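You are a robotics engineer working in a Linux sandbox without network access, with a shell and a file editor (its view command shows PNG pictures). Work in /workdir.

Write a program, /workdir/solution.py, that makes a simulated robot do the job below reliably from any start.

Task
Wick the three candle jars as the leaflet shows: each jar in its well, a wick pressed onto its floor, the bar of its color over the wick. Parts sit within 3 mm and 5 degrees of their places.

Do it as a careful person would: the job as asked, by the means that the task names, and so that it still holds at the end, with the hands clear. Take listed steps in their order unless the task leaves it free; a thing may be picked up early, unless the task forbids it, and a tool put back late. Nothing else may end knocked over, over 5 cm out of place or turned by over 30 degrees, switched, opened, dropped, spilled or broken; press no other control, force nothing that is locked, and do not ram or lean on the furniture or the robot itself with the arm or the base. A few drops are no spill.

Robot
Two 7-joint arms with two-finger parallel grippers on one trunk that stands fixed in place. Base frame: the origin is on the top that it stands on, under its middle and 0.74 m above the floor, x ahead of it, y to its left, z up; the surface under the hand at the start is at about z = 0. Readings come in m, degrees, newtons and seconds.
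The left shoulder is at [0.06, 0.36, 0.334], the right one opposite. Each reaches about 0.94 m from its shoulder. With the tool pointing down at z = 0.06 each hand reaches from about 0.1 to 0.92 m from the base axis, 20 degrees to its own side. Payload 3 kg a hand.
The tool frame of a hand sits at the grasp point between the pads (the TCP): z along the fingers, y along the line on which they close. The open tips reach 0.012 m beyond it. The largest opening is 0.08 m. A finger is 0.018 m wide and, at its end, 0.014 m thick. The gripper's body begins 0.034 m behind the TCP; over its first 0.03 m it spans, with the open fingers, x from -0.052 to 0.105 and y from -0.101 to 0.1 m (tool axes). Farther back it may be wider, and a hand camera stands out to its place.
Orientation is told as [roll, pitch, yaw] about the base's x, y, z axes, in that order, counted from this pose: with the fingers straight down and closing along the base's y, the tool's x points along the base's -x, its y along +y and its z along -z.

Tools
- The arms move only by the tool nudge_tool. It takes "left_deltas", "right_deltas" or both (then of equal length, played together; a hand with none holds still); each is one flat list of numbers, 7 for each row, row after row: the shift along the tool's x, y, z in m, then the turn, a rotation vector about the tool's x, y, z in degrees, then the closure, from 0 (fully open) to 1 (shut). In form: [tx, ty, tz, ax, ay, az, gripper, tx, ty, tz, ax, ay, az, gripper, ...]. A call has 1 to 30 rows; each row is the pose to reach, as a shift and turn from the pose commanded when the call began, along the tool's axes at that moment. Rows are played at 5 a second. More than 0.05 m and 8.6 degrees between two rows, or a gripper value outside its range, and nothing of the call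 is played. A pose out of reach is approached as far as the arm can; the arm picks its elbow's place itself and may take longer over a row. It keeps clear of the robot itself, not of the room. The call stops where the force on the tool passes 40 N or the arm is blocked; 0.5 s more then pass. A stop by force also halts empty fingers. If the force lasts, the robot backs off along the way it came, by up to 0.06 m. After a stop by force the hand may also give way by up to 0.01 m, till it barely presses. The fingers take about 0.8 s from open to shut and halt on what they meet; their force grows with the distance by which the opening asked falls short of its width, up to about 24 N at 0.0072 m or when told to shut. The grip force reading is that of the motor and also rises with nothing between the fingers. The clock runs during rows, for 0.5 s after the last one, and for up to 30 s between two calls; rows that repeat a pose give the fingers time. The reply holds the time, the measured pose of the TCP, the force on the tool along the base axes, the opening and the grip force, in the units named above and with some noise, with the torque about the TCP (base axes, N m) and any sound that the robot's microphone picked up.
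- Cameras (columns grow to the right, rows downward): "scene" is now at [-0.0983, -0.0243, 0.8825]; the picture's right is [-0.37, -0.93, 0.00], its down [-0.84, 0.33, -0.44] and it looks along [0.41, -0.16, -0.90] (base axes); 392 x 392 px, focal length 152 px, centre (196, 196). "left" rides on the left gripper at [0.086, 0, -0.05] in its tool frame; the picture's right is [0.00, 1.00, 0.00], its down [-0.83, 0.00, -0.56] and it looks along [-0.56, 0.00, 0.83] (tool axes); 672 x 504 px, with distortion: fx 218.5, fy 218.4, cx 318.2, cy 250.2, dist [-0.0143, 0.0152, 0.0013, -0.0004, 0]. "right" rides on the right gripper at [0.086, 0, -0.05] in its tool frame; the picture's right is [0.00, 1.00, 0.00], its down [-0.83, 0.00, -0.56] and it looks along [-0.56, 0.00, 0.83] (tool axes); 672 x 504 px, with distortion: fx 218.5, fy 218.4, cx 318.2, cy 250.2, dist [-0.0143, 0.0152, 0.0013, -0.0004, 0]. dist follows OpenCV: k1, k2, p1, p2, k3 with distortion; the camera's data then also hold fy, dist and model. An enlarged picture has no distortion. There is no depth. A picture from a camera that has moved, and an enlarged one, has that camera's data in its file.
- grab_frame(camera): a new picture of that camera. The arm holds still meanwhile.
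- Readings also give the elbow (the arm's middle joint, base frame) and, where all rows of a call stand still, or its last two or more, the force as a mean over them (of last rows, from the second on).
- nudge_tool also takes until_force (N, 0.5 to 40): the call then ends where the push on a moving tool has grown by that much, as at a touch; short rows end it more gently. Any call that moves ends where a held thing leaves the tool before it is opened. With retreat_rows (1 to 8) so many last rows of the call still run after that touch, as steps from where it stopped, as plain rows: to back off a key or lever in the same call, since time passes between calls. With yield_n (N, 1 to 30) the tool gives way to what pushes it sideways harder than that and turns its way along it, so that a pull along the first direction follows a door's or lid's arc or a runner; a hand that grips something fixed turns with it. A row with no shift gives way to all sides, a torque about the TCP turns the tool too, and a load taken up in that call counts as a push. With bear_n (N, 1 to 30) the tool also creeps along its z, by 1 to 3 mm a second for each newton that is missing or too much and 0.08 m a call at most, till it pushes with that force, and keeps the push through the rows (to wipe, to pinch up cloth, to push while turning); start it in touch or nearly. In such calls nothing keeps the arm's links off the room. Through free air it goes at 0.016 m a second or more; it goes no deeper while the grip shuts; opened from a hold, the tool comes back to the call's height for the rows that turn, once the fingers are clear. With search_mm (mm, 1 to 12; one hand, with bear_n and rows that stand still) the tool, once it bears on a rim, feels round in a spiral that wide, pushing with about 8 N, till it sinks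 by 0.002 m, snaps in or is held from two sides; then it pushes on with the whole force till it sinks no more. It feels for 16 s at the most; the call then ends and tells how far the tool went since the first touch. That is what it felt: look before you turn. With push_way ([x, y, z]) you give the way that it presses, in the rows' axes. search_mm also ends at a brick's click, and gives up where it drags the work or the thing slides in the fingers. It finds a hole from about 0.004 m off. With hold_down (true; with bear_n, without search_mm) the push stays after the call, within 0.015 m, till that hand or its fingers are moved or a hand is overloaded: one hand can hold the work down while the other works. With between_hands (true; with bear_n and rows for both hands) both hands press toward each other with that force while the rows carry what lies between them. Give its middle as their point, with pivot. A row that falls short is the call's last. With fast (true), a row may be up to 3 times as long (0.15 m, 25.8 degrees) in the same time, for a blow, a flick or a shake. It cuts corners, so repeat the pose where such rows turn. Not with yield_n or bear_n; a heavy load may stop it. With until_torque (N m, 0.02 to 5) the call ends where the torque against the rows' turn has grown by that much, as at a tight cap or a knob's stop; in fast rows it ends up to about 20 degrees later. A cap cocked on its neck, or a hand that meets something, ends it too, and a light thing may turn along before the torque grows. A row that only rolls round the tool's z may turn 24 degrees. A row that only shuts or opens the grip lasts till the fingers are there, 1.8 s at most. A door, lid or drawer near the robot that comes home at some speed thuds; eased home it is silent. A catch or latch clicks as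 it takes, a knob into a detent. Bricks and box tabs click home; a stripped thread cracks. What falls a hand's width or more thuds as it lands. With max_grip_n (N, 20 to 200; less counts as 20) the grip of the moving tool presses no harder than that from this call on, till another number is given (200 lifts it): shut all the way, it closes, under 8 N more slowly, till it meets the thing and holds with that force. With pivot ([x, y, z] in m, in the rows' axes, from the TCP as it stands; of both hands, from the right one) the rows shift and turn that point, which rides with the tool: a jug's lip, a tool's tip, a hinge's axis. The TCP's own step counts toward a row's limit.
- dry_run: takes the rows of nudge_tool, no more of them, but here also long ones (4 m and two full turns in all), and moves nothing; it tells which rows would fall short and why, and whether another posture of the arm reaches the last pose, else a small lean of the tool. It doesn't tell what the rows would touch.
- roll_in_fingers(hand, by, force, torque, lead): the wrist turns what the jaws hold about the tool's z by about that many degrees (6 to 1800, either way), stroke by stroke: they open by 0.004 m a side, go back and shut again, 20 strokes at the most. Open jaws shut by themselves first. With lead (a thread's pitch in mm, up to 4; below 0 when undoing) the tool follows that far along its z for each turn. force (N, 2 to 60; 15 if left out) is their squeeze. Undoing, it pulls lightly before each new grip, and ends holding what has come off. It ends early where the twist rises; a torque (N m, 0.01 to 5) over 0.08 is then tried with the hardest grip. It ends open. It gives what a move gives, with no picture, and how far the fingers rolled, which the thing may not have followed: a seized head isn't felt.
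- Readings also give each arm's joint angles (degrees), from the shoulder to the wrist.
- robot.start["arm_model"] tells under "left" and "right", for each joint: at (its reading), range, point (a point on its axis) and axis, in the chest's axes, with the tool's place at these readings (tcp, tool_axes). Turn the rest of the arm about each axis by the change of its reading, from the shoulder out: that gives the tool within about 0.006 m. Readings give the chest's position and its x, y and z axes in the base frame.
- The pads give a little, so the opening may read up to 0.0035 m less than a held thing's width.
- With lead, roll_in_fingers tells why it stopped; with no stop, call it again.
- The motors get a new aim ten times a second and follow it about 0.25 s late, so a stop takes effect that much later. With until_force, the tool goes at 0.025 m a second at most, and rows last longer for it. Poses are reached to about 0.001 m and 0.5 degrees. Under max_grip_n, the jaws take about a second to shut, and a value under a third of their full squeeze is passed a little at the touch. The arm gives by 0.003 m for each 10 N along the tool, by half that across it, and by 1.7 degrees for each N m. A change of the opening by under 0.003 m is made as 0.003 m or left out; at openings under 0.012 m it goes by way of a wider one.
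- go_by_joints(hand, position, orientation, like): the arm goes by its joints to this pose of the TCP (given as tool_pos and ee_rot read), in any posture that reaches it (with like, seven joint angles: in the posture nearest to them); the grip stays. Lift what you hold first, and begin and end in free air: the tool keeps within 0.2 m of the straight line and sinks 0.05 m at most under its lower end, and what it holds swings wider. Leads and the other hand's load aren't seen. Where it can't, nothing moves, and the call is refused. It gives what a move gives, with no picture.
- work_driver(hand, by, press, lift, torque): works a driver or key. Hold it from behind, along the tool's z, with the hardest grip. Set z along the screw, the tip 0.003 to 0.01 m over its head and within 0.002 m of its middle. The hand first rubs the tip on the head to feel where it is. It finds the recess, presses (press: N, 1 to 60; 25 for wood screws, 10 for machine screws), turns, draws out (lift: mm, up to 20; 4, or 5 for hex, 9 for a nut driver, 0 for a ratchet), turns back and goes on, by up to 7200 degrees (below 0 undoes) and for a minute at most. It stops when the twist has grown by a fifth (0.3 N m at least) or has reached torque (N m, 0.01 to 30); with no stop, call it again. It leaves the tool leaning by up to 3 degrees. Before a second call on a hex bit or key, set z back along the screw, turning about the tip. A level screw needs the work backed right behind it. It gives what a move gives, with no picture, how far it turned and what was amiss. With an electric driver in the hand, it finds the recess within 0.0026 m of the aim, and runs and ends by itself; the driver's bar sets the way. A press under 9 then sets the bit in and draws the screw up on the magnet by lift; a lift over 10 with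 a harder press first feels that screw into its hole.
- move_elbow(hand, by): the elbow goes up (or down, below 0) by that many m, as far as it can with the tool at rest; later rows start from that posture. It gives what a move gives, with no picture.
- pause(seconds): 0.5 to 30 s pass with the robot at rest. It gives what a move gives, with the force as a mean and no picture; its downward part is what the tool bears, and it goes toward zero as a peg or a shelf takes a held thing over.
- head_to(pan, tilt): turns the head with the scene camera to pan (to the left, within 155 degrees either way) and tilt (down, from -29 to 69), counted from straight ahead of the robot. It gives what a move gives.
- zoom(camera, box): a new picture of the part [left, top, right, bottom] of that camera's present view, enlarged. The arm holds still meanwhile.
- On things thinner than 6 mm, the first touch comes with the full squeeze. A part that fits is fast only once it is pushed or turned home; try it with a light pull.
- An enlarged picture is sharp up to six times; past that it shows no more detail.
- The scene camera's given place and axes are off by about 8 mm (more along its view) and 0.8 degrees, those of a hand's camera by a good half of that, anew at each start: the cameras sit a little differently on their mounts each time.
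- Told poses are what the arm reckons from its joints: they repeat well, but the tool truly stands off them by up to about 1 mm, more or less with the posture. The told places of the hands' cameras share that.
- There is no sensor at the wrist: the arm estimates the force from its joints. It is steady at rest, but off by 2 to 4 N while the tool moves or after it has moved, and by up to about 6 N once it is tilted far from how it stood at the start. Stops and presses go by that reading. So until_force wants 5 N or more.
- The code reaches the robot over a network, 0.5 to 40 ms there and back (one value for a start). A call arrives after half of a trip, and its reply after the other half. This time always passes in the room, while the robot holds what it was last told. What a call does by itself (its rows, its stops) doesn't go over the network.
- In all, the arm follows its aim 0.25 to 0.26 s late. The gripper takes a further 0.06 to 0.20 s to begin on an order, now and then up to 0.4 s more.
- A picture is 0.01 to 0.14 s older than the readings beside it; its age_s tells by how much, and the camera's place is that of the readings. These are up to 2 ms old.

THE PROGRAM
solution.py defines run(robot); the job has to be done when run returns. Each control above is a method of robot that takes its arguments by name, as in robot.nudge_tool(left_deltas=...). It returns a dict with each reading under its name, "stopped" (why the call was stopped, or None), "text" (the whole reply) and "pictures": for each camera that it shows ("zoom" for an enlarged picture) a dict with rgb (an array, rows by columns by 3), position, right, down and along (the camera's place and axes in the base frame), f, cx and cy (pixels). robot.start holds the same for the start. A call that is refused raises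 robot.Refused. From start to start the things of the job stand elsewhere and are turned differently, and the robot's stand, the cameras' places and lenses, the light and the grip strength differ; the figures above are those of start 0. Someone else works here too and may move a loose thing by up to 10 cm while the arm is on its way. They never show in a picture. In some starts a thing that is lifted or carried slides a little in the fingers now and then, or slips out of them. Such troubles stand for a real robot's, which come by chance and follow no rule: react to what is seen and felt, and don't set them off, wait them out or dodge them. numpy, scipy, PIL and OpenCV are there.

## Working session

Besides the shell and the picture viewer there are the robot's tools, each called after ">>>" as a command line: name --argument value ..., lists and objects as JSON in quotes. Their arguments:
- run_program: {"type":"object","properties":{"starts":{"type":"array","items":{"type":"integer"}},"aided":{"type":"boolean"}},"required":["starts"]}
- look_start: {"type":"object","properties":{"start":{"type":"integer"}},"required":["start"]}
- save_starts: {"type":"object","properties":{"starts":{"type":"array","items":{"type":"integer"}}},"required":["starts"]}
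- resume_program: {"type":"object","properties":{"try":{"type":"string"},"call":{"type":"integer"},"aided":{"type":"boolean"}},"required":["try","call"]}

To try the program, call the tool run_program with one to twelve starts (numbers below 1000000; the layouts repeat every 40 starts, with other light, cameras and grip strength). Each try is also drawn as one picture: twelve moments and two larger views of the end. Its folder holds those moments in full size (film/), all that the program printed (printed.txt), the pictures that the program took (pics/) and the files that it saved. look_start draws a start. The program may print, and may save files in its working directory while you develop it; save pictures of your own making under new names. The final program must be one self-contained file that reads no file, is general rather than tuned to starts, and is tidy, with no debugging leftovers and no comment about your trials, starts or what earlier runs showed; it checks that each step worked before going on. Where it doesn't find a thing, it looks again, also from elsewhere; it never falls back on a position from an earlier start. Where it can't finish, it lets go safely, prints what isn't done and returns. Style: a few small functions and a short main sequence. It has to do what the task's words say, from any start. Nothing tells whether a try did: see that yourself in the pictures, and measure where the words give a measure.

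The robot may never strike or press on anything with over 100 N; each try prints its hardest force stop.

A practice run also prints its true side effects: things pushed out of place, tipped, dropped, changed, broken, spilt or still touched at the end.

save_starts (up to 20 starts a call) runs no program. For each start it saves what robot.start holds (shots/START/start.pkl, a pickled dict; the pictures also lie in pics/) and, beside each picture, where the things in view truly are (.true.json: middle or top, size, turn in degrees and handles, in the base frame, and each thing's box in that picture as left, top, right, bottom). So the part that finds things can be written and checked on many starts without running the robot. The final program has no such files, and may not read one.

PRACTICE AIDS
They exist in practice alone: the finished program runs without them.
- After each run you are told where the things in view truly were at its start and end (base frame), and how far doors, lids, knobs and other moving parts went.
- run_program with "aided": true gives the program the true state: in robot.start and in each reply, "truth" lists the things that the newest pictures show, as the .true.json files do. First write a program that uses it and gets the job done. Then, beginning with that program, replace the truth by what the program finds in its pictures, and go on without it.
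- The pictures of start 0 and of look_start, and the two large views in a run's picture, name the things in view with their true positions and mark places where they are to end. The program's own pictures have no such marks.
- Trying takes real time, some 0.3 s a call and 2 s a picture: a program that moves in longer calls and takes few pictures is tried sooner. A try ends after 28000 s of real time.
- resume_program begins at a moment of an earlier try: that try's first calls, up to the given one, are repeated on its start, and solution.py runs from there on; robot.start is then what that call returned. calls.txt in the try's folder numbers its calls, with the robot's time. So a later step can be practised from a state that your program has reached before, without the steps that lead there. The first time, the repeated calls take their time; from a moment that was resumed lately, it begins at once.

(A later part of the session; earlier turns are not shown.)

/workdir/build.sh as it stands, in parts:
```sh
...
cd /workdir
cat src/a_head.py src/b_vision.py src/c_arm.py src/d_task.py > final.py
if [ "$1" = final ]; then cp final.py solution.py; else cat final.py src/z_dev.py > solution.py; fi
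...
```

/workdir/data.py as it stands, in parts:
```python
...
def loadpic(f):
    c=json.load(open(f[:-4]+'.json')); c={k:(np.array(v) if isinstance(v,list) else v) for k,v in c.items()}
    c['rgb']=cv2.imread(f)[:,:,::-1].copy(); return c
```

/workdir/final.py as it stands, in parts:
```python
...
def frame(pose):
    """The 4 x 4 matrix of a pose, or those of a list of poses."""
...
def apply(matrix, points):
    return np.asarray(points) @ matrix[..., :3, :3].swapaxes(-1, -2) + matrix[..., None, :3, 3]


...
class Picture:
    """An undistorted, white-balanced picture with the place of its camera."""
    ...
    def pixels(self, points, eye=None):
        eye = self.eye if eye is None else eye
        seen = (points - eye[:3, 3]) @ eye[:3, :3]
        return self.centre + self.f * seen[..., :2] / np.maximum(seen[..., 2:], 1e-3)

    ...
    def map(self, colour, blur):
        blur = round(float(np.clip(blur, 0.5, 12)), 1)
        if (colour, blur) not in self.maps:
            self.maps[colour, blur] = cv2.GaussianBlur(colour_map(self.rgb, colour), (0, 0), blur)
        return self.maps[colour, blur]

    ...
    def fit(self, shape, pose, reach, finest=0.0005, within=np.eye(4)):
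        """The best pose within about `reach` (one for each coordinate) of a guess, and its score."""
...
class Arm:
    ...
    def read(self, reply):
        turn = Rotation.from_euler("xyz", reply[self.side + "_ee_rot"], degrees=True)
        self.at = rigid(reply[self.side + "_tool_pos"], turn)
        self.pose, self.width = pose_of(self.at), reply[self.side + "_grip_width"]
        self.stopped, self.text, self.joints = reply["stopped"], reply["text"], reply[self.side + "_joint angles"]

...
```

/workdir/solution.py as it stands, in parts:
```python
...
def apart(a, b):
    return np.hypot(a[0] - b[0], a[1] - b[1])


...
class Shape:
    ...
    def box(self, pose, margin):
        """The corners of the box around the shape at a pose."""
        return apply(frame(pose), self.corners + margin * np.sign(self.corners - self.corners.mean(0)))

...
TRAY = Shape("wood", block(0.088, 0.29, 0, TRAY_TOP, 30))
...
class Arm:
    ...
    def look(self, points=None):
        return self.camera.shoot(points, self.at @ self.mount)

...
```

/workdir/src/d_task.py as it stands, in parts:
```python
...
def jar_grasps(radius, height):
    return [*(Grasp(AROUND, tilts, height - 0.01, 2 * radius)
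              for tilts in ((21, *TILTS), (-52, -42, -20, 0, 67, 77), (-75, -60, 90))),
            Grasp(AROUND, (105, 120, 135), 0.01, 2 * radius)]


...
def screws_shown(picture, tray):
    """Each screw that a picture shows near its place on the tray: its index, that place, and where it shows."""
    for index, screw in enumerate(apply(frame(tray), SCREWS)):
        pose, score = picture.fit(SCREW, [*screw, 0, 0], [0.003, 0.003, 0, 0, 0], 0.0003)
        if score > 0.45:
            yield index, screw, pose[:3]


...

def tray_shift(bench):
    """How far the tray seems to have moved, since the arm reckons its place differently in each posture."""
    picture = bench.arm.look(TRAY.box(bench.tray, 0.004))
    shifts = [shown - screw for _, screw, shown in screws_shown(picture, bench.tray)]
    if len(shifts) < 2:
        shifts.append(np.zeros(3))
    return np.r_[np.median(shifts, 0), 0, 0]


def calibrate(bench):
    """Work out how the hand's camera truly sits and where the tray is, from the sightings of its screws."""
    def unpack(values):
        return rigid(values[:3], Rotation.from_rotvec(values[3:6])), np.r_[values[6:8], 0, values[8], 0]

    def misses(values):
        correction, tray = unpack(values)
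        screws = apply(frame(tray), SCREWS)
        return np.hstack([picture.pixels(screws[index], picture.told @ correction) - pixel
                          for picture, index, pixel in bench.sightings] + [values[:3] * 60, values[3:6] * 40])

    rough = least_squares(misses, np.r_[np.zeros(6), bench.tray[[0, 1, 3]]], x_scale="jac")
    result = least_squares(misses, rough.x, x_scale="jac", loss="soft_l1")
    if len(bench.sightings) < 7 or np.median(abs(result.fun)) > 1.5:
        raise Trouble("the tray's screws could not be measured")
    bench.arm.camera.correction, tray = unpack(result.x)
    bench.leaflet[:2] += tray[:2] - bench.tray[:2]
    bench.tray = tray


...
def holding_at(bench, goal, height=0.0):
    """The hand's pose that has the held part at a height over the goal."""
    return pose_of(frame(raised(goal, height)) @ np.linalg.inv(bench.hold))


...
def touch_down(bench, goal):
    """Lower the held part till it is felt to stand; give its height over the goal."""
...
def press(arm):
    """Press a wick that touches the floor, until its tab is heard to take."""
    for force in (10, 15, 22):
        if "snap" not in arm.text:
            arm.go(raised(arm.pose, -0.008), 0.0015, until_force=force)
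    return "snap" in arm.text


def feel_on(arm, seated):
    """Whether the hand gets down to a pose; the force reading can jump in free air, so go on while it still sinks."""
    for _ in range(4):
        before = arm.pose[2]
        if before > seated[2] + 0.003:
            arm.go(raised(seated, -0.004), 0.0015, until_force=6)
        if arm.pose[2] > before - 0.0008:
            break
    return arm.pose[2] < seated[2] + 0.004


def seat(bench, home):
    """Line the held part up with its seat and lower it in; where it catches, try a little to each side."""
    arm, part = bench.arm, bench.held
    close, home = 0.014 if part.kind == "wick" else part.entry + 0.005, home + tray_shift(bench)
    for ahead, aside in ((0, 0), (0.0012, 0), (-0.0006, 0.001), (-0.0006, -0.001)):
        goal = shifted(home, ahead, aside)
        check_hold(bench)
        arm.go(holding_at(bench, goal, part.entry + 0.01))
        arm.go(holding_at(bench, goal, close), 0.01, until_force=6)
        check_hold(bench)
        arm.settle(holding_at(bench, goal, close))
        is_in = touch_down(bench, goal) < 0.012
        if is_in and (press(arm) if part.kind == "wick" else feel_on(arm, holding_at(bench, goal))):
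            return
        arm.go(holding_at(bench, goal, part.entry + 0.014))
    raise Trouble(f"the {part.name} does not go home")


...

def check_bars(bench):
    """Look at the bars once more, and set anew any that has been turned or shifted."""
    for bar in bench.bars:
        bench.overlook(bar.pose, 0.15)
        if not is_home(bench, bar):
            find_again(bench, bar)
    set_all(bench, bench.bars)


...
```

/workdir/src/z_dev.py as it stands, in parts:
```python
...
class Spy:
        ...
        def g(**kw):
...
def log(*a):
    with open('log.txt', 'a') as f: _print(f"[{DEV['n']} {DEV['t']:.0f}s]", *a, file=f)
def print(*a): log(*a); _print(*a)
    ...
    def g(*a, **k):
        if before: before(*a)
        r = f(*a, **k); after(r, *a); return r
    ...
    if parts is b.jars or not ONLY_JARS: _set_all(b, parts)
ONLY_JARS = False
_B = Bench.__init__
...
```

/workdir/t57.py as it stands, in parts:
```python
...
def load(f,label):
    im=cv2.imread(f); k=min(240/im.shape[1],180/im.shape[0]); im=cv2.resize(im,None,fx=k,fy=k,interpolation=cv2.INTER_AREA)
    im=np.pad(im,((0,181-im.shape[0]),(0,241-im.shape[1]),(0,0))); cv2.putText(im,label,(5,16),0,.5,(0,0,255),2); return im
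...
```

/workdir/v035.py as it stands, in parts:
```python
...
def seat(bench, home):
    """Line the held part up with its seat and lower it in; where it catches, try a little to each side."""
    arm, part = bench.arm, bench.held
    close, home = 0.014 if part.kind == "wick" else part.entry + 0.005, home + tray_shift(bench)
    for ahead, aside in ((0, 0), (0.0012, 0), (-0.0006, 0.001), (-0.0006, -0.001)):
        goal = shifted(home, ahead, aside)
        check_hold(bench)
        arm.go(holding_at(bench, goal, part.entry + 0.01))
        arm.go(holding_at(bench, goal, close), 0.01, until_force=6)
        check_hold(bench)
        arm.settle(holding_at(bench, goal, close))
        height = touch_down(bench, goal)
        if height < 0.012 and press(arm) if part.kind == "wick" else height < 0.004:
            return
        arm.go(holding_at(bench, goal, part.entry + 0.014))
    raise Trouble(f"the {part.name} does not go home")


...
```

```bash
cd /workdir && for r in runs/051_*; do echo $r; grep "touch at\|felt on\|HOME\|Trying" $r/log.txt | cut -c1-130; done
```

```text
runs/051_start2047
[58 76s] touch at -0.3 mm [-5.7, 2.6, 22.0, 167.5, -1.1, 31.0, 2.2]
[58 76s] felt on to -0.3 mm True
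[62 78s] HOME green jar off mm [-0.1 -0.2  0.   0. ] score 0.90 e[-0.9 -0.6 -0.5]
[85 102s] touch at 0.5 mm [6.9, 3.7, 30.4, 171.2, -21.4, 27.5, -1.3]
[85 102s] felt on to 0.5 mm True
[89 104s] HOME orange jar off mm [-0.4 -0.4  0.   0. ] score 0.88 e[-1.  -1.3 -0.5]
[109 129s] touch at 12.8 mm [-74.1, 9.8, 71.6, 158.4, -14.6, 40.7, 12.3]
[116 136s] touch at 11.7 mm [-70.9, 9.9, 68.6, 157.9, -14.7, 40.8, 12.0]
[117 137s] felt on to 11.6 mm False
[125 145s] touch at 13.2 mm [-72.7, 9.0, 70.9, 158.4, -13.3, 40.7, 11.3]
[132 152s] touch at 12.3 mm [-73.5, 9.0, 71.1, 158.9, -13.8, 39.4, 11.4]
[133 152s] Trying again: the blue jar does not go home.
[137 161s] touch at 0.5 mm [-38.1, 40.9, 45.2, 117.2, -33.4, 59.3, 22.6]
[163 193s] Trying again: the blue jar is not in the fingers.
[196 232s] touch at 13.4 mm [-74.5, 10.4, 72.0, 158.2, -16.0, 40.9, 13.1]
[203 239s] touch at 12.7 mm [-72.4, 9.9, 70.0, 158.2, -14.8, 40.6, 12.4]
[210 245s] touch at 13.4 mm [-72.5, 8.9, 70.7, 158.4, -13.1, 40.6, 11.2]
[217 252s] touch at 12.3 mm [-71.7, 8.5, 69.7, 158.9, -13.3, 39.0, 11.1]
[218 253s] Trying again: the blue jar does not go home.
[222 261s] touch at 0.7 mm [-34.1, 44.4, 43.1, 109.4, -32.9, 62.3, 21.6]
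[256 302s] touch at 12.5 mm [-71.5, 8.7, 69.7, 158.5, -13.2, 40.2, 10.9]
[263 308s] touch at 12.8 mm [-72.4, 9.6, 70.3, 158.2, -14.8, 40.5, 12.1]
[270 315s] touch at 13.5 mm [-73.9, 9.1, 72.0, 158.5, -13.7, 40.4, 11.4]
[277 321s] touch at 11.9 mm [-71.6, 9.3, 69.3, 158.4, -14.3, 40.1, 11.5]
[278 322s] felt on to 12.3 mm False
[279 323s] Trying again: the blue jar does not go home.
[283 332s] touch at 0.5 mm [-37.3, 40.8, 44.5, 116.7, -32.5, 59.5, 22.3]
[316 370s] touch at 13.0 mm [-66.7, 7.3, 65.3, 158.5, -10.2, 39.7, 8.6]
[323 377s] touch at 12.8 mm [-66.5, 8.0, 65.1, 158.1, -11.5, 40.2, 9.9]
[330 383s] touch at 13.6 mm [-67.5, 7.3, 66.3, 158.5, -10.6, 40.0, 9.4]
[337 390s] touch at 12.4 mm [-67.7, 8.3, 65.8, 158.2, -11.9, 40.3, 9.7]
[338 390s] Trying again: the blue jar does not go home.
[342 400s] touch at 0.4 mm [-37.1, 40.7, 44.2, 116.7, -32.3, 59.4, 22.1]
[375 442s] touch at 13.1 mm [-73.3, 9.9, 70.9, 158.4, -15.0, 40.5, 12.5]
[382 448s] touch at 11.8 mm [-72.4, 10.6, 69.7, 158.0, -16.3, 40.6, 13.0]
[383 449s] felt on to 11.9 mm False
[391 456s] touch at 13.8 mm [-73.5, 9.7, 71.3, 158.4, -14.4, 40.7, 12.2]
[398 463s] touch at 11.6 mm [-75.9, 11.3, 72.4, 158.7, -17.8, 39.4, 13.9]
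[399 464s] felt on to 11.7 mm False
[400 465s] Trying again: the blue jar does not go home.
[404 474s] touch at 0.6 mm [-34.9, 44.8, 43.9, 109.7, -33.8, 62.1, 22.2]
[437 518s] touch at 13.0 mm [-74.4, 10.7, 71.7, 158.2, -15.9, 40.7, 12.8]
[444 525s] touch at 12.8 mm [-73.5, 10.4, 70.9, 158.2, -15.4, 40.6, 12.6]
[451 532s] touch at 13.3 mm [-73.5, 9.4, 71.3, 158.5, -14.0, 40.3, 11.5]
[458 538s] touch at 10.8 mm [-72.7, 9.6, 69.9, 158.9, -15.1, 38.6, 12.4]
[459 539s] felt on to 10.9 mm False
[460 540s] Trying again: the blue jar does not go home.
[464 549s] touch at 0.2 mm [-34.6, 44.9, 43.7, 109.4, -33.6, 62.4, 21.7]
[499 593s] touch at -0.1 mm [-66.4, 14.0, 62.0, 157.1, -21.0, 39.4, 16.3]
[499 593s] felt on to -0.1 mm True
[503 595s] HOME blue jar off mm [0.2 0.6 0.  0. ] score 0.92 e[-1.  -0.3 -0.5]
runs/051_start2189
[58 74s] touch at -0.3 mm [20.9, 2.5, -3.7, 167.1, 1.6, 32.0, 0.7]
[58 74s] felt on to -0.3 mm True
[62 76s] HOME green jar off mm [-0.9  0.   0.   0. ] score 0.89 e[-1.1 -0.1 -0.5]
[85 100s] touch at -0.0 mm [30.0, 3.0, 8.3, 171.6, -18.5, 26.5, -3.5]
[85 100s] felt on to -0.0 mm True
[89 102s] HOME orange jar off mm [0.6 0.1 0.  0. ] score 0.88 e[-0.4 -0.5 -0.5]
[111 128s] touch at -1.0 mm [-53.5, 10.2, 51.1, 157.2, -13.5, 38.8, 11.0]
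[111 128s] felt on to -1.0 mm True
[115 130s] HOME blue jar off mm [-0.7  0.9  0.   0. ] score 0.93 e[-1.3  0.3 -0.5]
```

```bash
cd /workdir && grep -v "dry\|survey" runs/051_start2047/log.txt | awk '/^\[9[0-9] /{f=1} /^\[134 /{f=0} f' | sed 's/  */ /g; s/polar \[[^]]*\] //' | cut -c1-200; echo; grep -v "dry\|survey" runs/051_start2047/log.txt | awk '/^\[49[0-9] /{f=1} f' | sed 's/  */ /g' | cut -c1-200 | head -8; grep calib runs/051_start2047/log.txt | tail -1 | cut -c1-150
```

```text
[94 110s] sighted blue jar score 0.86
[94 110s] grip blue jar [ 0.0246 -0.167 0.06 75. 21. ] merit 0.00996626796209186
[96 112s] sighted blue jar score 0.84
[99 116s] taken blue jar [ 0.0244 -0.1672 0.0303 75.2642 -0.0001] score 0.84 e[-0.6 -1.2 29.8] w 0.0565 hold [ 0.0218 0. -0.0561 -0. -21.0001]
[103 123s] tray shift [-3.4453 3.3281]
[104 123s] hold slide [-0. 0. -0.0005 0. 0. ] score 0.87 e[-0.8 -0.6 -0.4] at [ 0.3699 -0.3547 0.0958 -0.2357 20.9 ]
[107 126s] hold slide [-0. -0.0004 0. 0. 0. ] score 0.87 e[-1.6 0. -0.3] at [ 0.3661 -0.3507 0.0899 0.2643 20.9 ]
[109 129s] nudge {'until_force': 7} [0.366, -0.3506, 0.0835] [0.1, 20.9, -0.2] w 0.0565 F [0.8, -1.0, -1.7] [] the force on the tool changed by as much
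[109 129s] touch at 12.8 mm [-74.1, 9.8, 71.6, 158.4, -14.6, 40.7, 12.3]
[111 130s] hold slide [-0. 0. 0.0005 0. 0. ] score 0.86 e[-1.2 -0.6 -0.7] TILT 1 at [ 0.3657 -0.3499 0.098 0.209 21.3003]
[114 133s] hold slide [-0. 0. -0.0005 0. 0. ] score 0.85 e[-1.7 -0.3 -0.7] at [ 0.3671 -0.3501 0.0895 0.128 21.1001]
[116 136s] nudge {'until_force': 7} [0.3679, -0.3506, 0.0824] [0.0, 21.1, 0.2] w 0.0565 F [1.1, -0.9, -0.5] [] the force on the tool changed by as much
[116 136s] touch at 11.7 mm [-70.9, 9.9, 68.6, 157.9, -14.7, 40.8, 12.0]
[117 137s] nudge {'until_force': 6} [0.3679, -0.3507, 0.0823] [0.1, 21.1, 0.2] w 0.0565 F [1.1, -0.6, -0.4] [] the force on the tool changed by as much
[117 137s] felt on to 11.6 mm False
[119 138s] hold slide [-0. 0. 0. 0. 0.] score 0.86 e[-1.4 -0.3 -1.4] at [ 0.3674 -0.3491 0.0988 0.128 21.1001]
[122 141s] hold slide [-0.0002 0. 0. 0. 0. ] score 0.86 e[-1.2 -0.9 -0.7] at [ 0.3648 -0.3495 0.0895 0.1 21.1 ]
[125 145s] nudge {'until_force': 7} [0.366, -0.3491, 0.0839] [0.1, 21.1, 0.1] w 0.0565 F [-0.5, -0.5, -0.3] [] the force on the tool changed by as much
[125 145s] touch at 13.2 mm [-72.7, 9.0, 70.9, 158.4, -13.3, 40.7, 11.3]
[127 145s] hold slide [-0.0003 0. 0.0005 0. 0.5 ] score 0.86 e[-1.4 -0.6 -1.1] at [ 0.3654 -0.3491 0.0986 0.2353 20.7 ]
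[130 148s] hold slide [0.0006 0. 0. 0. 0. ] score 0.86 e[-1.3 -0.9 -0.3] at [ 0.3657 -0.3515 0.0894 0.3 20.3 ]
[132 152s] nudge {'until_force': 7} [0.3661, -0.3522, 0.0825] [0.1, 20.2, -0.2] w 0.0565 F [2.3, 0.0, -1.1] [] the force on the tool changed by as much
[132 152s] touch at 12.3 mm [-73.5, 9.0, 71.1, 158.9, -13.8, 39.4, 11.4]
[133 152s] Trying again: the blue jar does not go home.
[137 161s] nudge {'until_force': 6} [0.566, -0.3061, 0.0602] [0.0, 20.5, 6.2] w 0.0565 F [-0.2, 0.9, 0.7] [] the force on the tool changed by as much
[137 161s] touch at 0.5 mm [-38.1, 40.9, 45.2, 117.2, -33.4, 59.3, 22.6]
[139 164s] put down [ 0.5662 -0.3058 0.1198 6.2 20.4 ]
[151 176s] examined True blue jar [ 0.5661 -0.3065 0. 179.4529 -0. ] views 3 score 0.83 e[-0.9 -0.5 -0.5]
[156 185s] sighted blue jar score 0.87
[156 185s] grip blue jar [ 0.5665 -0.3064 0.06 -0.5471 21. ] merit 0.013202148778730967
[158 188s] sighted blue jar score 0.82
[163 193s] Trying again: the blue jar is not in the fingers.
[177 207s] examined True blue jar [ 0.566 -0.303 0. -73.7928 0. ] views 3 score 0.83 e[-1. -0. -0.5]
[182 218s] sighted blue jar score 0.86
[182 218s] grip blue jar [ 0.5663 -0.3035 0.06 31.2072 21. ] merit 0.013131106349780547
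[184 220s] sighted blue jar score 0.82
[187 224s] taken blue jar [ 0.5658 -0.3045 0.0292 31.6357 -0.2 ] score 0.82 e[-1.3 -1.5 28.7] w 0.0568 hold [ 0.0216 0. -0.0565 -0. -21.1 ]
[190 227s] tray shift [-3.4688 3.1641]
[191 227s] hold slide [0.0004 0. 0. 0. 0. ] score 0.86 e[-1.8 0. -0.5] at [ 0.3691 -0.3539 0.0965 0.2363 21.3 ]
[194 229s] hold slide [-0.0004 -0.0004 0.0005 0. 0. ] score 0.86 e[-1.9 -1.1 -0.4] at [ 0.3662 -0.3505 0.0891 0.1713 20.9001]
[196 232s] nudge {'until_force': 7} [0.3666, -0.3507, 0.0834] [-0.2, 20.9, 0.1] w 0.0568 F [0.6, 0.5, -1.5] [] the force on the tool changed by as much
[196 232s] touch at 13.4 mm [-74.5, 10.4, 72.0, 158.2, -16.0, 40.9, 13.1]
[198 233s] hold slide [-0. 0.0004 0. 0. 0. ] score 0.87 e[-1.8 0.2 0. ] at [ 0.3665 -0.3501 0.0975 -0.209 21.3003]
[201 236s] hold slide [-0.0002 -0.0004 0. 0. 0. ] score 0.85 e[-1.4 -0.4 -0.8] at [ 0.3681 -0.3502 0.0887 -0.0727 21.3001]
[203 239s] nudge {'until_force': 7} [0.3672, -0.3511, 0.0827] [-0.1, 20.9, -0.2] w 0.0568 F [1.1, -1.9, -2.0] [] the force on the tool changed by as much
[203 239s] touch at 12.7 mm [-72.4, 9.9, 70.0, 158.2, -14.8, 40.6, 12.4]
[205 239s] hold slide [ 0.0004 0. -0.0005 0. 0. ] score 0.86 e[-1.6 -0.8 -0.5] at [ 0.3685 -0.3496 0.0975 0.3273 21.3001]
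[208 242s] hold slide [0.0004 0. 0. 0. 0. ] score 0.86 e[-0.8 -0.3 -1.2] at [ 0.3659 -0.3491 0.0898 0.3273 21.3001]
[210 245s] nudge {'until_force': 7} [0.3656, -0.3497, 0.0839] [0.0, 21.0, 0.0] w 0.0568 F [0.4, 0.9, 0.8] [] the force on the tool changed by as much
[210 245s] touch at 13.4 mm [-72.5, 8.9, 70.7, 158.4, -13.1, 40.6, 11.2]
[212 246s] hold slide [-0.0012 0. 0. 0. 1. ] score 0.86 e[-0.8 -0.4 -1.1] TILT 1 at [ 0.3654 -0.349 0.0989 0.1 21. ]
[215 248s] hold slide [-0.0004 0. 0.0005 0. 0. ] score 0.86 e[-1.3 -0.6 -0.2] at [ 0.365 -0.3513 0.0893 0.0651 20.4 ]
[217 252s] nudge {'until_force': 7} [0.3673, -0.3512, 0.0823] [-0.1, 19.9, -0.1] w 0.0568 F [1.8, 0.4, -1.4] [] the force on the tool changed by as much
[217 252s] touch at 12.3 mm [-71.7, 8.5, 69.7, 158.9, -13.3, 39.0, 11.1]
[218 253s] Trying again: the blue jar does not go home.
[222 261s] nudge {'until_force': 6} [0.6011, -0.3026, 0.0602] [0.1, 20.2, 5.9] w 0.0568 F [-0.4, 0.2, 1.0] [] the force on the tool changed by as much
[222 261s] touch at 0.7 mm [-34.1, 44.4, 43.1, 109.4, -32.9, 62.3, 21.6]
[224 264s] put down [ 0.6006 -0.3031 0.1203 5.8656 20.1 ]
[236 276s] examined True blue jar [ 0.6007 -0.3026 0. -43.8446 0. ] views 3 score 0.82 e[-1.3 -0.6 -0.5]
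[241 286s] sighted blue jar score 0.87
[241 286s] grip blue jar [ 0.601 -0.3028 0.06 1.1554 21. ] merit 0.013204578439588607
[243 288s] sighted blue jar score 0.82
[246 292s] taken blue jar [ 0.6001 -0.3028 0.0297 1.2638 0. ] score 0.82 e[-1.9 -0.8 29.2] w 0.0564 hold [ 0.0216 0. -0.0567 -0. -21.2 ]
[249 295s] tray shift [-3.5156 3.0234]
[250 295s] hold slide [-0.0005 -0.0004 0.0005 0. 0.5 ] score 0.87 e[-1.1 -0.5 -0.6] TILT 1 at [ 0.3696 -0.3539 0.0971 0.2733 21.5001]
[253 298s] hold slide [ 0.0002 0. -0.0005 0. 0. ] score 0.86 e[-1. -0.3 -0.7] at [ 0.3671 -0.3508 0.0895 -0.0647 20.7 ]
[256 302s] nudge {'until_force': 7} [0.3666, -0.3506, 0.0832] [-0.1, 20.7, 0.3] w 0.0564 F [0.6, 0.4, -1.5] [] the force on the tool changed by as much
[256 302s] touch at 12.5 mm [-71.5, 8.7, 69.7, 158.5, -13.2, 40.2, 10.9]
[258 302s] hold slide [-0.0006 0. 0.0005 0. 0. ] score 0.87 e[-1.6 -0.6 -0.8] at [ 0.3661 -0.3501 0.0989 -0.1647 20.7 ]
[261 305s] hold slide [0.0004 0. 0. 0. 0. ] score 0.86 e[-1. -0.4 -1. ] at [ 0.3683 -0.3509 0.0887 -0.1647 20.7 ]
[263 308s] nudge {'until_force': 7} [0.3673, -0.3504, 0.083] [-0.2, 20.8, 0.2] w 0.0564 F [1.1, -0.7, -1.6] [] the force on the tool changed by as much
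[263 308s] touch at 12.8 mm [-72.4, 9.6, 70.3, 158.2, -14.8, 40.5, 12.1]
[265 309s] hold slide [-0. 0. 0. 0. 0.] score 0.87 e[-1.5 -0.5 -0.4] at [ 0.3678 -0.3501 0.0983 -0.1 20.6 ]
[268 312s] hold slide [-0. 0. -0.0005 0. 0. ] score 0.86 e[-1.2 -0.9 -1. ] at [ 0.3661 -0.3494 0.0892 0.3353 20.7 ]
[270 315s] nudge {'until_force': 7} [0.3661, -0.3494, 0.0842] [0.0, 20.7, 0.2] w 0.0564 F [0.9, 0.5, -1.2] [] the force on the tool changed by as much
[270 315s] touch at 13.5 mm [-73.9, 9.1, 72.0, 158.5, -13.7, 40.4, 11.4]
[272 315s] hold slide [-0. 0.0004 0.0005 0. 0. ] score 0.87 e[-1. 0.1 -0.7] at [ 0.3663 -0.35 0.098 -0.2353 20.7 ]
[275 318s] hold slide [-0.0002 0. 0. 0. 0. ] score 0.86 e[-1.5 -0.1 -0.4] at [ 0.366 -0.3521 0.0893 0.2 20.7 ]
[277 321s] nudge {'until_force': 7} [0.367, -0.3521, 0.0821] [0.0, 20.7, 0.2] w 0.0564 F [1.2, 0.1, -1.0] [] the force on the tool changed by as much
[277 321s] touch at 11.9 mm [-71.6, 9.3, 69.3, 158.4, -14.3, 40.1, 11.5]
[278 322s] nudge {'until_force': 6} [0.3668, -0.3517, 0.0825] [0.0, 20.6, 0.2] w 0.0564 F [2.1, 1.1, -0.1] [] the force on the tool changed by as much
[278 322s] felt on to 12.3 mm False
[279 323s] Trying again: the blue jar does not go home.
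[283 332s] nudge {'until_force': 6} [0.5674, -0.3061, 0.0602] [0.1, 20.8, 5.9] w 0.0564 F [-0.1, 1.0, -0.5] [] the force on the tool changed by as much
[283 332s] touch at 0.5 mm [-37.3, 40.8, 44.5, 116.7, -32.5, 59.5, 22.3]
[285 335s] put down [ 0.5671 -0.3071 0.1205 5.8647 20.7 ]
[297 346s] examined True blue jar [ 0.5672 -0.3062 0. -56.5804 -0. ] views 3 score 0.82 e[-0.8 -0.2 -0.5]
[302 356s] sighted blue jar score 0.87
[302 356s] grip blue jar [ 0.5675 -0.3061 0.06 -26.5804 21. ] merit 0.013076135316126013
[304 358s] sighted blue jar score 0.82
[307 362s] taken blue jar [ 0.5674 -0.306 0.0305 -26.7 0. ] score 0.82 e[-0.6 0. 30. ] w 0.0565 hold [ 0.0213 0. -0.0559 -0. -20.9 ]
[310 365s] tray shift [-3.1641 3.3516]
[311 365s] hold slide [-0.0002 0. 0. 0. 0. ] score 0.87 e[-1.3 -0.8 -0.3] at [ 0.37 -0.3548 0.096 0.1 21. ]
[314 367s] hold slide [-0.0004 -0.0004 0. 0. 0. ] score 0.86 e[-1.7 -0.1 -0.3] at [ 0.3669 -0.3501 0.089 0.1586 20.7005]
[316 370s] nudge {'until_force': 7} [0.3672, -0.3503, 0.0828] [0.3, 20.7, 0.2] w 0.0565 F [0.7, -0.2, -1.1] [] the force on the tool changed by as much
[316 370s] touch at 13.0 mm [-66.7, 7.3, 65.3, 158.5, -10.2, 39.7, 8.6]
[318 371s] hold slide [ 0.0002 0. -0.0005 0. 0. ] score 0.87 e[-1.4 0.3 -0.8] at [ 0.3672 -0.3505 0.098 0.0277 21.2001]
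[321 374s] hold slide [-0. 0. 0.0005 0. 0. ] score 0.86 e[-1.2 -0.7 -1. ] at [ 0.3682 -0.3502 0.0893 0.0355 20.8 ]
[323 377s] nudge {'until_force': 7} [0.3685, -0.3506, 0.0826] [0.0, 20.9, 0.0] w 0.0565 F [-0.2, 1.0, -1.6] [] the force on the tool changed by as much
[323 377s] touch at 12.8 mm [-66.5, 8.0, 65.1, 158.1, -11.5, 40.2, 9.9]
[325 378s] hold slide [0.0004 0.0004 0. 0. 0. ] score 0.87 e[-1. -0.4 -0.3] at [ 0.368 -0.3504 0.098 -0. 20.9 ]
[328 380s] hold slide [-0.0006 0. 0. 0. 0. ] score 0.85 e[-1.7 -0.6 -0.4] at [ 0.3659 -0.3495 0.0889 0.0357 20.9 ]
[330 383s] nudge {'until_force': 7} [0.3662, -0.3504, 0.0834] [-0.1, 20.8, 0.0] w 0.0565 F [0.7, -1.5, -1.2] [] the force on the tool changed by as much
[330 383s] touch at 13.6 mm [-67.5, 7.3, 66.3, 158.5, -10.6, 40.0, 9.4]
[332 384s] hold slide [ 0.0004 0. -0.0005 0. 0. ] score 0.86 e[-1.4 -0.5 -1.2] at [ 0.3669 -0.3487 0.0976 0.1283 21.0001]
[335 386s] hold slide [-0. 0. 0.0005 0. 0. ] score 0.85 e[-0.9 0.3 -1.2] at [ 0.3664 -0.351 0.0891 0.192 21.1003]
[337 390s] nudge {'until_force': 7} [0.3671, -0.3516, 0.0822] [0.3, 21.1, 0.2] w 0.0565 F [1.0, 0.1, 0.8] [] the force on the tool changed by as much
[337 390s] touch at 12.4 mm [-67.7, 8.3, 65.8, 158.2, -11.9, 40.3, 9.7]
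[338 390s] Trying again: the blue jar does not go home.
[342 400s] nudge {'until_force': 6} [0.5678, -0.3068, 0.0597] [0.1, 20.7, 5.9] w 0.0565 F [0.8, 0.1, 1.3] [] the force on the tool changed by as much
[342 400s] touch at 0.4 mm [-37.1, 40.7, 44.2, 116.7, -32.3, 59.4, 22.1]
[344 402s] put down [ 0.5669 -0.307 0.1198 5.7647 20.7 ]
[356 415s] examined True blue jar [ 0.5669 -0.3073 0. 12.8117 0. ] views 3 score 0.83 e[-2.1 -0.3 -0.5]
[361 426s] sighted blue jar score 0.87
[361 426s] grip blue jar [ 0.5679 -0.3071 0.06 57.8117 21. ] merit 0.012880611734839063
[363 429s] sighted blue jar score 0.82
[366 432s] taken blue jar [ 0.5678 -0.3079 0.0297 57.8 0.1 ] score 0.82 e[-1.2 -0.8 29.2] w 0.056 hold [ 0.0213 0. -0.0562 -0. -20.9 ]
[369 436s] tray shift [-3.3047 3.3516]
[370 436s] hold slide [0.0004 0. 0. 0. 0. ] score 0.86 e[-1.1 -0.5 -1.1] at [ 0.3696 -0.3544 0.0965 0.1357 20.9 ]
[373 439s] hold slide [-0.0002 -0.0004 0.0005 0. 0. ] score 0.86 e[-1.6 -0.7 -0.3] at [ 0.3663 -0.3502 0.0888 0.2357 20.9 ]
[375 442s] nudge {'until_force': 7} [0.3661, -0.3507, 0.0827] [0.0, 20.9, -0.1] w 0.056 F [0.9, -0.7, -1.6] [] the force on the tool changed by as much
[375 442s] touch at 13.1 mm [-73.3, 9.9, 70.9, 158.4, -15.0, 40.5, 12.5]
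[377 442s] hold slide [ 0.0002 0. -0.0005 0. 0. ] score 0.86 e[-1.1 -0.4 -0.5] at [ 0.3666 -0.3491 0.0971 -0.1357 20.9 ]
[380 445s] hold slide [-0. 0. 0.0005 0. 0. ] score 0.86 e[-1.9 -0.9 -0.8] at [ 0.3678 -0.3505 0.0893 -0.1 20.9 ]
[382 448s] nudge {'until_force': 7} [0.3676, -0.351, 0.0814] [0.0, 20.9, 0.4] w 0.056 F [-0.4, -0.1, -0.1] [] the force on the tool changed by as much
[382 448s] touch at 11.8 mm [-72.4, 10.6, 69.7, 158.0, -16.3, 40.6, 13.0]
[383 449s] nudge {'until_force': 6} [0.3677, -0.3508, 0.0815] [-0.1, 20.9, 0.4] w 0.056 F [0.2, -0.5, 0.2] [] the force on the tool changed by as much
[383 449s] felt on to 11.9 mm False
[385 450s] hold slide [-0.0002 0. 0. 0. 0. ] score 0.86 e[-1.3 -0.5 -0.1] at [ 0.3667 -0.3492 0.098 -0.1358 21. ]
[388 453s] hold slide [-0. 0. 0. 0. 0.] score 0.85 e[-1.2 -0.7 -0.1] at [ 0.3657 -0.3484 0.089 -0.1357 20.9 ]
[391 456s] nudge {'until_force': 7} [0.3662, -0.3495, 0.0834] [0.1, 21.0, -0.1] w 0.0559 F [1.0, 0.6, -0.6] [] the force on the tool changed by as much
[391 456s] touch at 13.8 mm [-73.5, 9.7, 71.3, 158.4, -14.4, 40.7, 12.2]
[393 457s] hold slide [-0.001 0. 0. 0. 1. ] score 0.86 e[-1.6 -0.5 -0.8] TILT 1 at [ 0.3648 -0.3493 0.0973 0.3283 21.0001]
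[396 460s] hold slide [0.0002 0. 0. 0. 0. ] score 0.85 e[-0.9 -0.2 -0.5] at [ 0.3658 -0.351 0.0886 0.1319 19.9001]
[398 463s] nudge {'until_force': 7} [0.367, -0.3515, 0.0812] [0.3, 19.9, 0.2] w 0.0559 F [1.1, -0.2, -1.6] [] the force on the tool changed by as much
[398 463s] touch at 11.6 mm [-75.9, 11.3, 72.4, 158.7, -17.8, 39.4, 13.9]
[399 464s] nudge {'until_force': 6} [0.3668, -0.3513, 0.0813] [0.1, 19.8, 0.2] w 0.0559 F [2.1, -1.2, -1.0] [] the force on the tool changed by as much
[399 464s] felt on to 11.7 mm False
[400 465s] Trying again: the blue jar does not go home.
[404 474s] nudge {'until_force': 6} [0.6012, -0.3029, 0.0597] [0.1, 19.8, 5.8] w 0.0559 F [0.4, 0.5, 2.0] [] the force on the tool changed by as much
[404 474s] touch at 0.6 mm [-34.9, 44.8, 43.9, 109.7, -33.8, 62.1, 22.2]
[406 476s] put down [ 0.6022 -0.3031 0.1196 5.7663 19.7 ]
[418 490s] examined True blue jar [ 0.6014 -0.3027 0. 8.5794 0. ] views 3 score 0.82 e[-1.6 -0.7 -0.5]
[423 502s] sighted blue jar score 0.86
[423 502s] grip blue jar [ 0.6016 -0.3028 0.06 23.5794 21. ] merit 0.013169296194866774
[425 505s] sighted blue jar score 0.81
[428 509s] taken blue jar [ 0.6002 -0.3027 0.0301 23.9638 0.3998] score 0.81 e[-2.6 -0.6 29.6] w 0.0563 hold [ 0.0212 0. -0.0559 -0. -20.8003]
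[431 512s] tray shift [-3.0703 3.2578]
[432 512s] hold slide [ 0.0006 -0.0004 0. 0. 0. ] score 0.87 e[-0.8 -0.3 -0.6] at [ 0.3698 -0.3539 0.0957 0.3 21.1 ]
[435 515s] hold slide [-0.0004 0. 0. 0. 0. ] score 0.86 e[-1.1 0.1 -0.3] at [ 0.3666 -0.3505 0.089 0.1 20.5 ]
[437 518s] nudge {'until_force': 7} [0.3664, -0.3504, 0.0828] [0.3, 20.9, 0.1] w 0.0563 F [0.8, -0.5, -2.6] [] the force on the tool changed by as much
[437 518s] touch at 13.0 mm [-74.4, 10.7, 71.7, 158.2, -15.9, 40.7, 12.8]
[439 519s] hold slide [ 0.0002 -0.0004 0. 0. 0. ] score 0.86 e[-1.2 -1.1 -0.9] at [ 0.3663 -0.3493 0.0974 0.1 20.6 ]
[442 522s] hold slide [-0. 0.0004 0. 0. 0. ] score 0.86 e[-1.2 -0.7 -0.3] at [ 0.3675 -0.3496 0.089 0.093 20.9003]
[444 525s] nudge {'until_force': 7} [0.3669, -0.3503, 0.0826] [0.3, 20.9, 0.1] w 0.0563 F [1.6, -1.1, -0.3] [] the force on the tool changed by as much
[444 525s] touch at 12.8 mm [-73.5, 10.4, 70.9, 158.2, -15.4, 40.6, 12.6]
[446 526s] hold slide [0.0002 0. 0. 0. 0. ] score 0.86 e[-0.5 -0.2 -1. ] at [ 0.3679 -0.3501 0.0973 0.0935 20.8003]
[449 529s] hold slide [-0.0004 0. 0. 0. 0. ] score 0.86 e[-1.4 -0.1 -0.4] at [ 0.3664 -0.349 0.0889 0.1935 20.8003]
[451 532s] nudge {'until_force': 7} [0.3656, -0.3496, 0.0831] [0.3, 20.8, 0.2] w 0.0563 F [0.6, 0.5, -1.8] [] the force on the tool changed by as much
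[451 532s] touch at 13.3 mm [-73.5, 9.4, 71.3, 158.5, -14.0, 40.3, 11.5]
[453 532s] hold slide [-0.001 0. 0.0005 0. 1. ] score 0.86 e[-1. -0.3 -0.1] TILT 1 at [ 0.3663 -0.3491 0.0987 0.129 20.8001]
[456 535s] hold slide [-0. 0. -0.0005 0. 0. ] score 0.86 e[-0.7 -0.5 -0.7] at [ 0.3661 -0.3512 0.0886 0.2661 19.8 ]
[458 538s] nudge {'until_force': 7} [0.3671, -0.3519, 0.0806] [0.1, 19.7, -0.3] w 0.0563 F [3.3, -1.4, -0.3] [] the force on the tool changed by as much
[458 538s] touch at 10.8 mm [-72.7, 9.6, 69.9, 158.9, -15.1, 38.6, 12.4]
[459 539s] nudge {'until_force': 6} [0.367, -0.3518, 0.0807] [-0.1, 19.6, -0.4] w 0.0563 F [3.2, -2.1, 0.0] [] the force on the tool changed by as much
[459 539s] felt on to 10.9 mm False
[460 540s] Trying again: the blue jar does not go home.
[464 549s] nudge {'until_force': 6} [0.6014, -0.3021, 0.0595] [0.2, 20.0, 6.3] w 0.0562 F [-1.3, -0.1, 1.3] [] the force on the tool changed by as much
[464 549s] touch at 0.2 mm [-34.6, 44.9, 43.7, 109.4, -33.6, 62.4, 21.7]
[466 552s] put down [ 0.601 -0.302 0.1198 6.0326 19.7001]
[478 564s] examined True blue jar [ 0.6012 -0.3021 0. -95.6038 -0. ] views 3 score 0.82 e[-0.8 -0.1 -0.5]
[483 575s] sighted blue jar score 0.88
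[483 575s] grip blue jar [ 0.6015 -0.3018 0.06 -20.6038 21. ] merit 0.013119061002436844
[485 578s] sighted blue jar score 0.81
[489 582s] taken blue jar [ 0.6011 -0.3016 0.0297 -20.5293 -0. ] score 0.81 e[-0.9 0.4 29.2] w 0.0567 hold [ 0.0214 0. -0.0562 -0. -20.7001]
[492 586s] tray shift [-0.2344 0.0469]
[493 586s] hold slide [-0.0006 -0.0004 0. 0. 0. ] score 0.86 e[-2. -0.5 -0.1] at [ 0.3694 -0.3541 0.0955 -0.2 20.5 ]
[496 589s] hold slide [-0. 0. 0. 0. 0.] score 0.86 e[-1.9 -0.8 -0.5] at [ 0.3695 -0.3535 0.0891 0.265 20.5 ]
[499 593s] nudge {'until_force': 6} [0.3701, -0.3534, 0.07] [0.1, 20.8, -0.1] w 0.0567 F [0.5, -0.1, -0.5] [] the force on the tool changed by as much
[499 593s] touch at -0.1 mm [-66.4, 14.0, 62.0, 157.1, -21.0, 39.4, 16.3]
[499 593s] felt on to -0.1 mm True
[499 593s] seated, off mm [-0.2 0.2 -0.1]
[502 595s] tray shift [-0.4922 -0.6094]
[503 595s] HOME blue jar off mm [0.2 0.6 0. 0. ] score 0.92 e[-1. -0.3 -0.5]
[504 597s] All three jars are wicked.
[504 597s] end real 1032 s, cpu 175 s j3 97.1 j5 76.9

[492 586s] tray shift [-0.2344 0.0469]
[493 586s] hold slide [-0.0006 -0.0004 0. 0. 0. ] score 0.86 e[-2. -0.5 -0.1] at [ 0.3694 -0.3541 0.0955 -0.2 20.5 ]
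[496 589s] hold slide [-0. 0. 0. 0. 0.] score 0.86 e[-1.9 -0.8 -0.5] at [ 0.3695 -0.3535 0.0891 0.265 20.5 ]
[499 593s] nudge {'until_force': 6} [0.3701, -0.3534, 0.07] [0.1, 20.8, -0.1] w 0.0567 F [0.5, -0.1, -0.5] [] the force on the tool changed by as much
[499 593s] touch at -0.1 mm [-66.4, 14.0, 62.0, 157.1, -21.0, 39.4, 16.3]
[499 593s] felt on to -0.1 mm True
[499 593s] seated, off mm [-0.2 0.2 -0.1]
[502 595s] tray shift [-0.4922 -0.6094]
[35 46s] calib [0.001  0.0026 0.006 ] [-0.007   0.5127  0.2645] tray [ 0.3047 -0.2889  0.     45.0584  0.    ] leaflet [ 0.4439 -0.0467  0.     57.437
```

```bash
cd /workdir && python3 - <<'E'
s=open('src/d_task.py').read()
a=s.index('def feel_on'); b=s.index('def seat(bench')
s=s[:a]+s[b:]
s=s.replace('''        is_in = touch_down(bench, goal) < 0.012
        if is_in and (press(arm) if part.kind == "wick" else feel_on(arm, holding_at(bench, goal))):
            return
''','''        height = touch_down(bench, goal)
        if height < 0.012 and press(arm) if part.kind == "wick" else height < 0.004:
            return
''')
open('src/d_task.py','w').write(s)
E
./build.sh final; cmp final.py v035.py && echo reverted
cat > t58.py <<'E'
import glob,pickle,re,numpy as np,json,os
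from data import *
import final as S
from multiprocessing import Pool
def job(r):
    out=[]
    try: P=pickle.load(open(r+'/pics.pkl','rb'))
    except Exception: return out
    fs=sorted(glob.glob(r+'/pics/*_zoom.png'),key=lambda f:int(f.split('/')[-1].split('_')[0])); ks=sorted(P)
    if len(fs)!=len(ks): return out
    fmap=dict(zip(ks,fs))
    for l in open(r+'/log.txt'):
        m=re.match(r'\[(\d+) \d+s\] tray shift',l)
        if m:
            k=int(m.group(1)); q=P[k]; p=S.Picture(loadpic(fmap[k]),q['white'],q['cor'])
            for i,sc in enumerate(S.apply(S.frame(q['tray']),S.SCREWS)):
                pose,score=p.fit(S.SCREW,[*sc,0,0],[.003,.003,0,0,0],.0003)
                d=sc-p.eye[:3,3]; px=p.pixels(sc); h,w=p.rgb.shape[:2]
                out.append(dict(r=r,k=k,f=fmap[k],i=i,shift=(pose[:2]-sc[:2])*1000,score=score,dist=np.linalg.norm(d),elev=np.degrees(np.arcsin(-d[2]/np.linalg.norm(d))),px=px,fit=p.pixels(pose[:3]),edge=min(px[0],px[1],w-px[0],h-px[1]),held=q['held']))
    return out
if __name__=='__main__':
    rs=sorted(glob.glob('runs/02[6-9]_start*')+glob.glob('runs/030_start*')+glob.glob('runs/048_*')+glob.glob('runs/051_*'))
    with Pool(2) as P: a=sum(P.map(job,rs),[])
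    pickle.dump(a,open('screws.pkl','wb'))
    ok=[x for x in a if x['score']>.45]; n=np.array([np.hypot(*x['shift']) for x in ok])
    print(len(rs),len(a),len(ok),np.percentile(n,[50,90,95,99,100]).round(2))
    print(np.histogram(n,[0,.5,1,1.5,2,2.5,3,4,6,10,30])[0])
    big=[x for x in ok if np.hypot(*x['shift'])>2.2]; seen=set()
    for x in big:
        key=(x['r'],x['i'],x['held'])
        if key in seen: continue
        seen.add(key); print(x['r'][5:],x['k'],x['i'],x['held'],x['shift'].round(1),'sc %.2f d %.2f el %.0f edge %.0f'%(x['score'],x['dist'],x['elev'],x['edge']))
    print('good scores',np.percentile([x['score'] for x in ok if np.hypot(*x['shift'])<2],[1,5,25,50]).round(2))
E
python3 t58.py | tail -32
```

```text
1274 final.py
reverted
26 1512 1031 [0.38 1.04 1.47 3.39 9.45]
[659 261  60  19  14   5   5   1   7   0]
026_start10 105 0 blue jar [-3.4  0.8] sc 0.63 d 0.26 el 38 edge 96
026_start10 115 0 None [-0.5 -3.2] sc 0.65 d 0.28 el 42 edge 132
026_start3 96 0 blue jar [-2.2  1.5] sc 0.56 d 0.26 el 39 edge 90
027_start30 113 3 orange jar [-1.6  1.7] sc 0.83 d 0.24 el 32 edge 12
027_start34 156 0 green jar [2.4 1. ] sc 0.63 d 0.23 el 38 edge 33
028_start12 551 0 None [-2.3  0.8] sc 0.67 d 0.31 el 41 edge 52
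028_start33 320 0 blue bar [-1.  -2.9] sc 0.65 d 0.31 el 41 edge 63
029_start12 133 0 None [0.9 2.2] sc 0.51 d 0.29 el 38 edge 42
029_start33 109 0 None [-1.3  1.9] sc 0.71 d 0.27 el 43 edge 131
029_start33 109 2 None [-2.   1.2] sc 0.65 d 0.27 el 44 edge 54
029_start33 411 0 blue bar [-1.1 -3.3] sc 0.64 d 0.32 el 41 edge 60
030_start13 107 0 None [1.5 1.9] sc 0.53 d 0.30 el 38 edge 39
030_start37 101 0 blue jar [-1.3  1.8] sc 0.49 d 0.26 el 38 edge 86
030_start38 102 0 blue jar [-7.1  6.2] sc 0.46 d 0.26 el 36 edge 50
030_start38 380 2 None [-2. -1.] sc 0.57 d 0.33 el 39 edge 64
048_start1009 123 0 blue jar [-4.5  2.2] sc 0.46 d 0.26 el 38 edge 88
048_start1009 280 2 blue bar [0.6 2.2] sc 0.69 d 0.31 el 42 edge 51
048_start2047 265 0 None [-3.3 -0.9] sc 0.55 d 0.31 el 39 edge 59
048_start2079 78 0 blue jar [-2.2  1.3] sc 0.67 d 0.26 el 39 edge 107
051_start2047 103 0 blue jar [-6.4  6.9] sc 0.46 d 0.25 el 36 edge 23
051_start2189 104 0 blue jar [-0.1  2.7] sc 0.53 d 0.25 el 38 edge 60
good scores [0.51 0.57 0.65 0.72]
```

```bash
cd /workdir && python3 - <<'E'
import pickle,numpy as np,collections
a=[x for x in pickle.load(open('screws.pkl','rb')) if x['score']>.45]
G=collections.defaultdict(list)
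for x in a: G[x['r'],x['k']].append(x)
print('by distance: n, |shift| median/90/max ; diff to nearest other screw median/90')
for lo,hi in ((0,.13),(.13,.16),(.16,.19),(.19,.22),(.22,.25),(.25,.4)):
    n=[np.hypot(*x['shift']) for x in a if lo<=x['dist']<hi]
    d=[np.hypot(*(x['shift']-min((y for y in g if y is not x),key=lambda y:y['dist'])['shift'])) for g in G.values() if len(g)>1 for x in g if lo<=x['dist']<hi and min(y['dist'] for y in g if y is not x)<.19]
    print(lo,hi,len(n),np.percentile(n,[50,90,100]).round(2) if n else '',len(d),np.percentile(d,[50,90]).round(2) if d else '')
def old(g):
    s=[x['shift'] for x in g]
    if len(s)<2: s=s+[np.zeros(2)]
    return np.median(s,0)
def new(g):
    s=[x['shift'] for x in g if np.hypot(*x['shift'])<2.5]; w=[(0.2/x['dist'])**4 for x in g if np.hypot(*x['shift'])<2.5]
    return np.average([np.zeros(2),*s],0,[1,*w])
for name,f in (('old',old),('new',new)):
    for kind in ('jar','wick','bar','None'):
        n=[np.hypot(*f(g)) for g in G.values() if kind in str(g[0]['held'])]
        print(name,kind,len(n),np.percentile(n,[50,90,99,100]).round(2))
print(collections.Counter((str(g[0]['held']).split()[-1],len(g)) for g in G.values()))
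E
```

```text
by distance: n, |shift| median/90/max ; diff to nearest other screw median/90
0 0.13 0  0 
0.13 0.16 26 [0.25 0.51 0.66] 3 [0.56 0.72]
0.16 0.19 102 [0.31 0.58 1.64] 49 [0.39 0.64]
0.19 0.22 220 [0.35 0.74 1.51] 25 [0.29 0.59]
0.22 0.25 212 [0.38 0.99 9.45] 26 [0.36 9.2 ]
0.25 0.4 471 [0.43 1.37 9.4 ] 52 [0.44 2.43]
old jar 83 [0.26 1.22 4.72 4.79]
old wick 67 [0.31 0.66 0.93 1.01]
old bar 52 [0.35 0.9  1.45 1.66]
old None 175 [0.33 0.73 1.24 1.72]
new jar 83 [0.22 0.39 0.58 0.65]
new wick 67 [0.17 0.28 0.47 0.59]
new bar 52 [0.2  0.38 0.66 0.73]
new None 175 [0.2  0.43 0.75 0.88]
Counter({('None', 3): 144, ('wick', 3): 57, ('bar', 3): 33, ('jar', 1): 30, ('jar', 3): 28, ('jar', 2): 21, ('bar', 2): 19, ('None', 4): 15, ('None', 2): 15, ('wick', 2): 6, ('jar', 4): 4, ('wick', 4): 4, ('None', 1): 1})
```

```bash
cd /workdir && python3 - <<'E'
s=open('src/d_task.py').read()
old=s[s.index('def tray_shift'):s.index('def calibrate')]
new='''def tray_shift(bench):
    """How far the tray seems to have moved, since the arm reckons its place a little differently in each posture.

    A far screw is easily misread, so large shifts are left out and a small one needs two screws to back it.
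    """
    picture = bench.arm.look(TRAY.box(bench.tray, 0.004))
    shifts = [shown - screw for _, screw, shown in screws_shown(picture, bench.tray) if apart(shown, screw) < 0.002]
    return np.r_[np.median(shifts + [np.zeros(3)] * (3 - len(shifts)), 0), 0, 0]


'''
open('src/d_task.py','w').write(s.replace(old,new))
import pickle,numpy as np,collections
G=collections.defaultdict(list)
for x in pickle.load(open('screws.pkl','rb')):
    if x['score']>.45: G[x['r'],x['k']].append(x)
def f(g):
    s=[x['shift'] for x in g if np.hypot(*x['shift'])<2]; return np.median(s+[np.zeros(2)]*(3-len(s)),0)
for kind in ('jar','wick','bar','None'):
    print(kind,np.percentile([np.hypot(*f(g)) for g in G.values() if kind in str(g[0]['held'])],[50,90,99,100]).round(2))
E
./build.sh && sed -i 's/((21, \*TILTS), (-52/((21,), (-52/; s/^ONLY_JARS = False/ONLY_JARS = True/; s/^        check_bars(bench)$/        pass/' solution.py
```

```text
jar [0.09 0.46 0.74 1.25]
wick [0.3  0.66 0.93 1.01]
bar [0.3  0.58 1.21 1.25]
None [0.3  0.69 1.06 1.36]
1275 final.py
```

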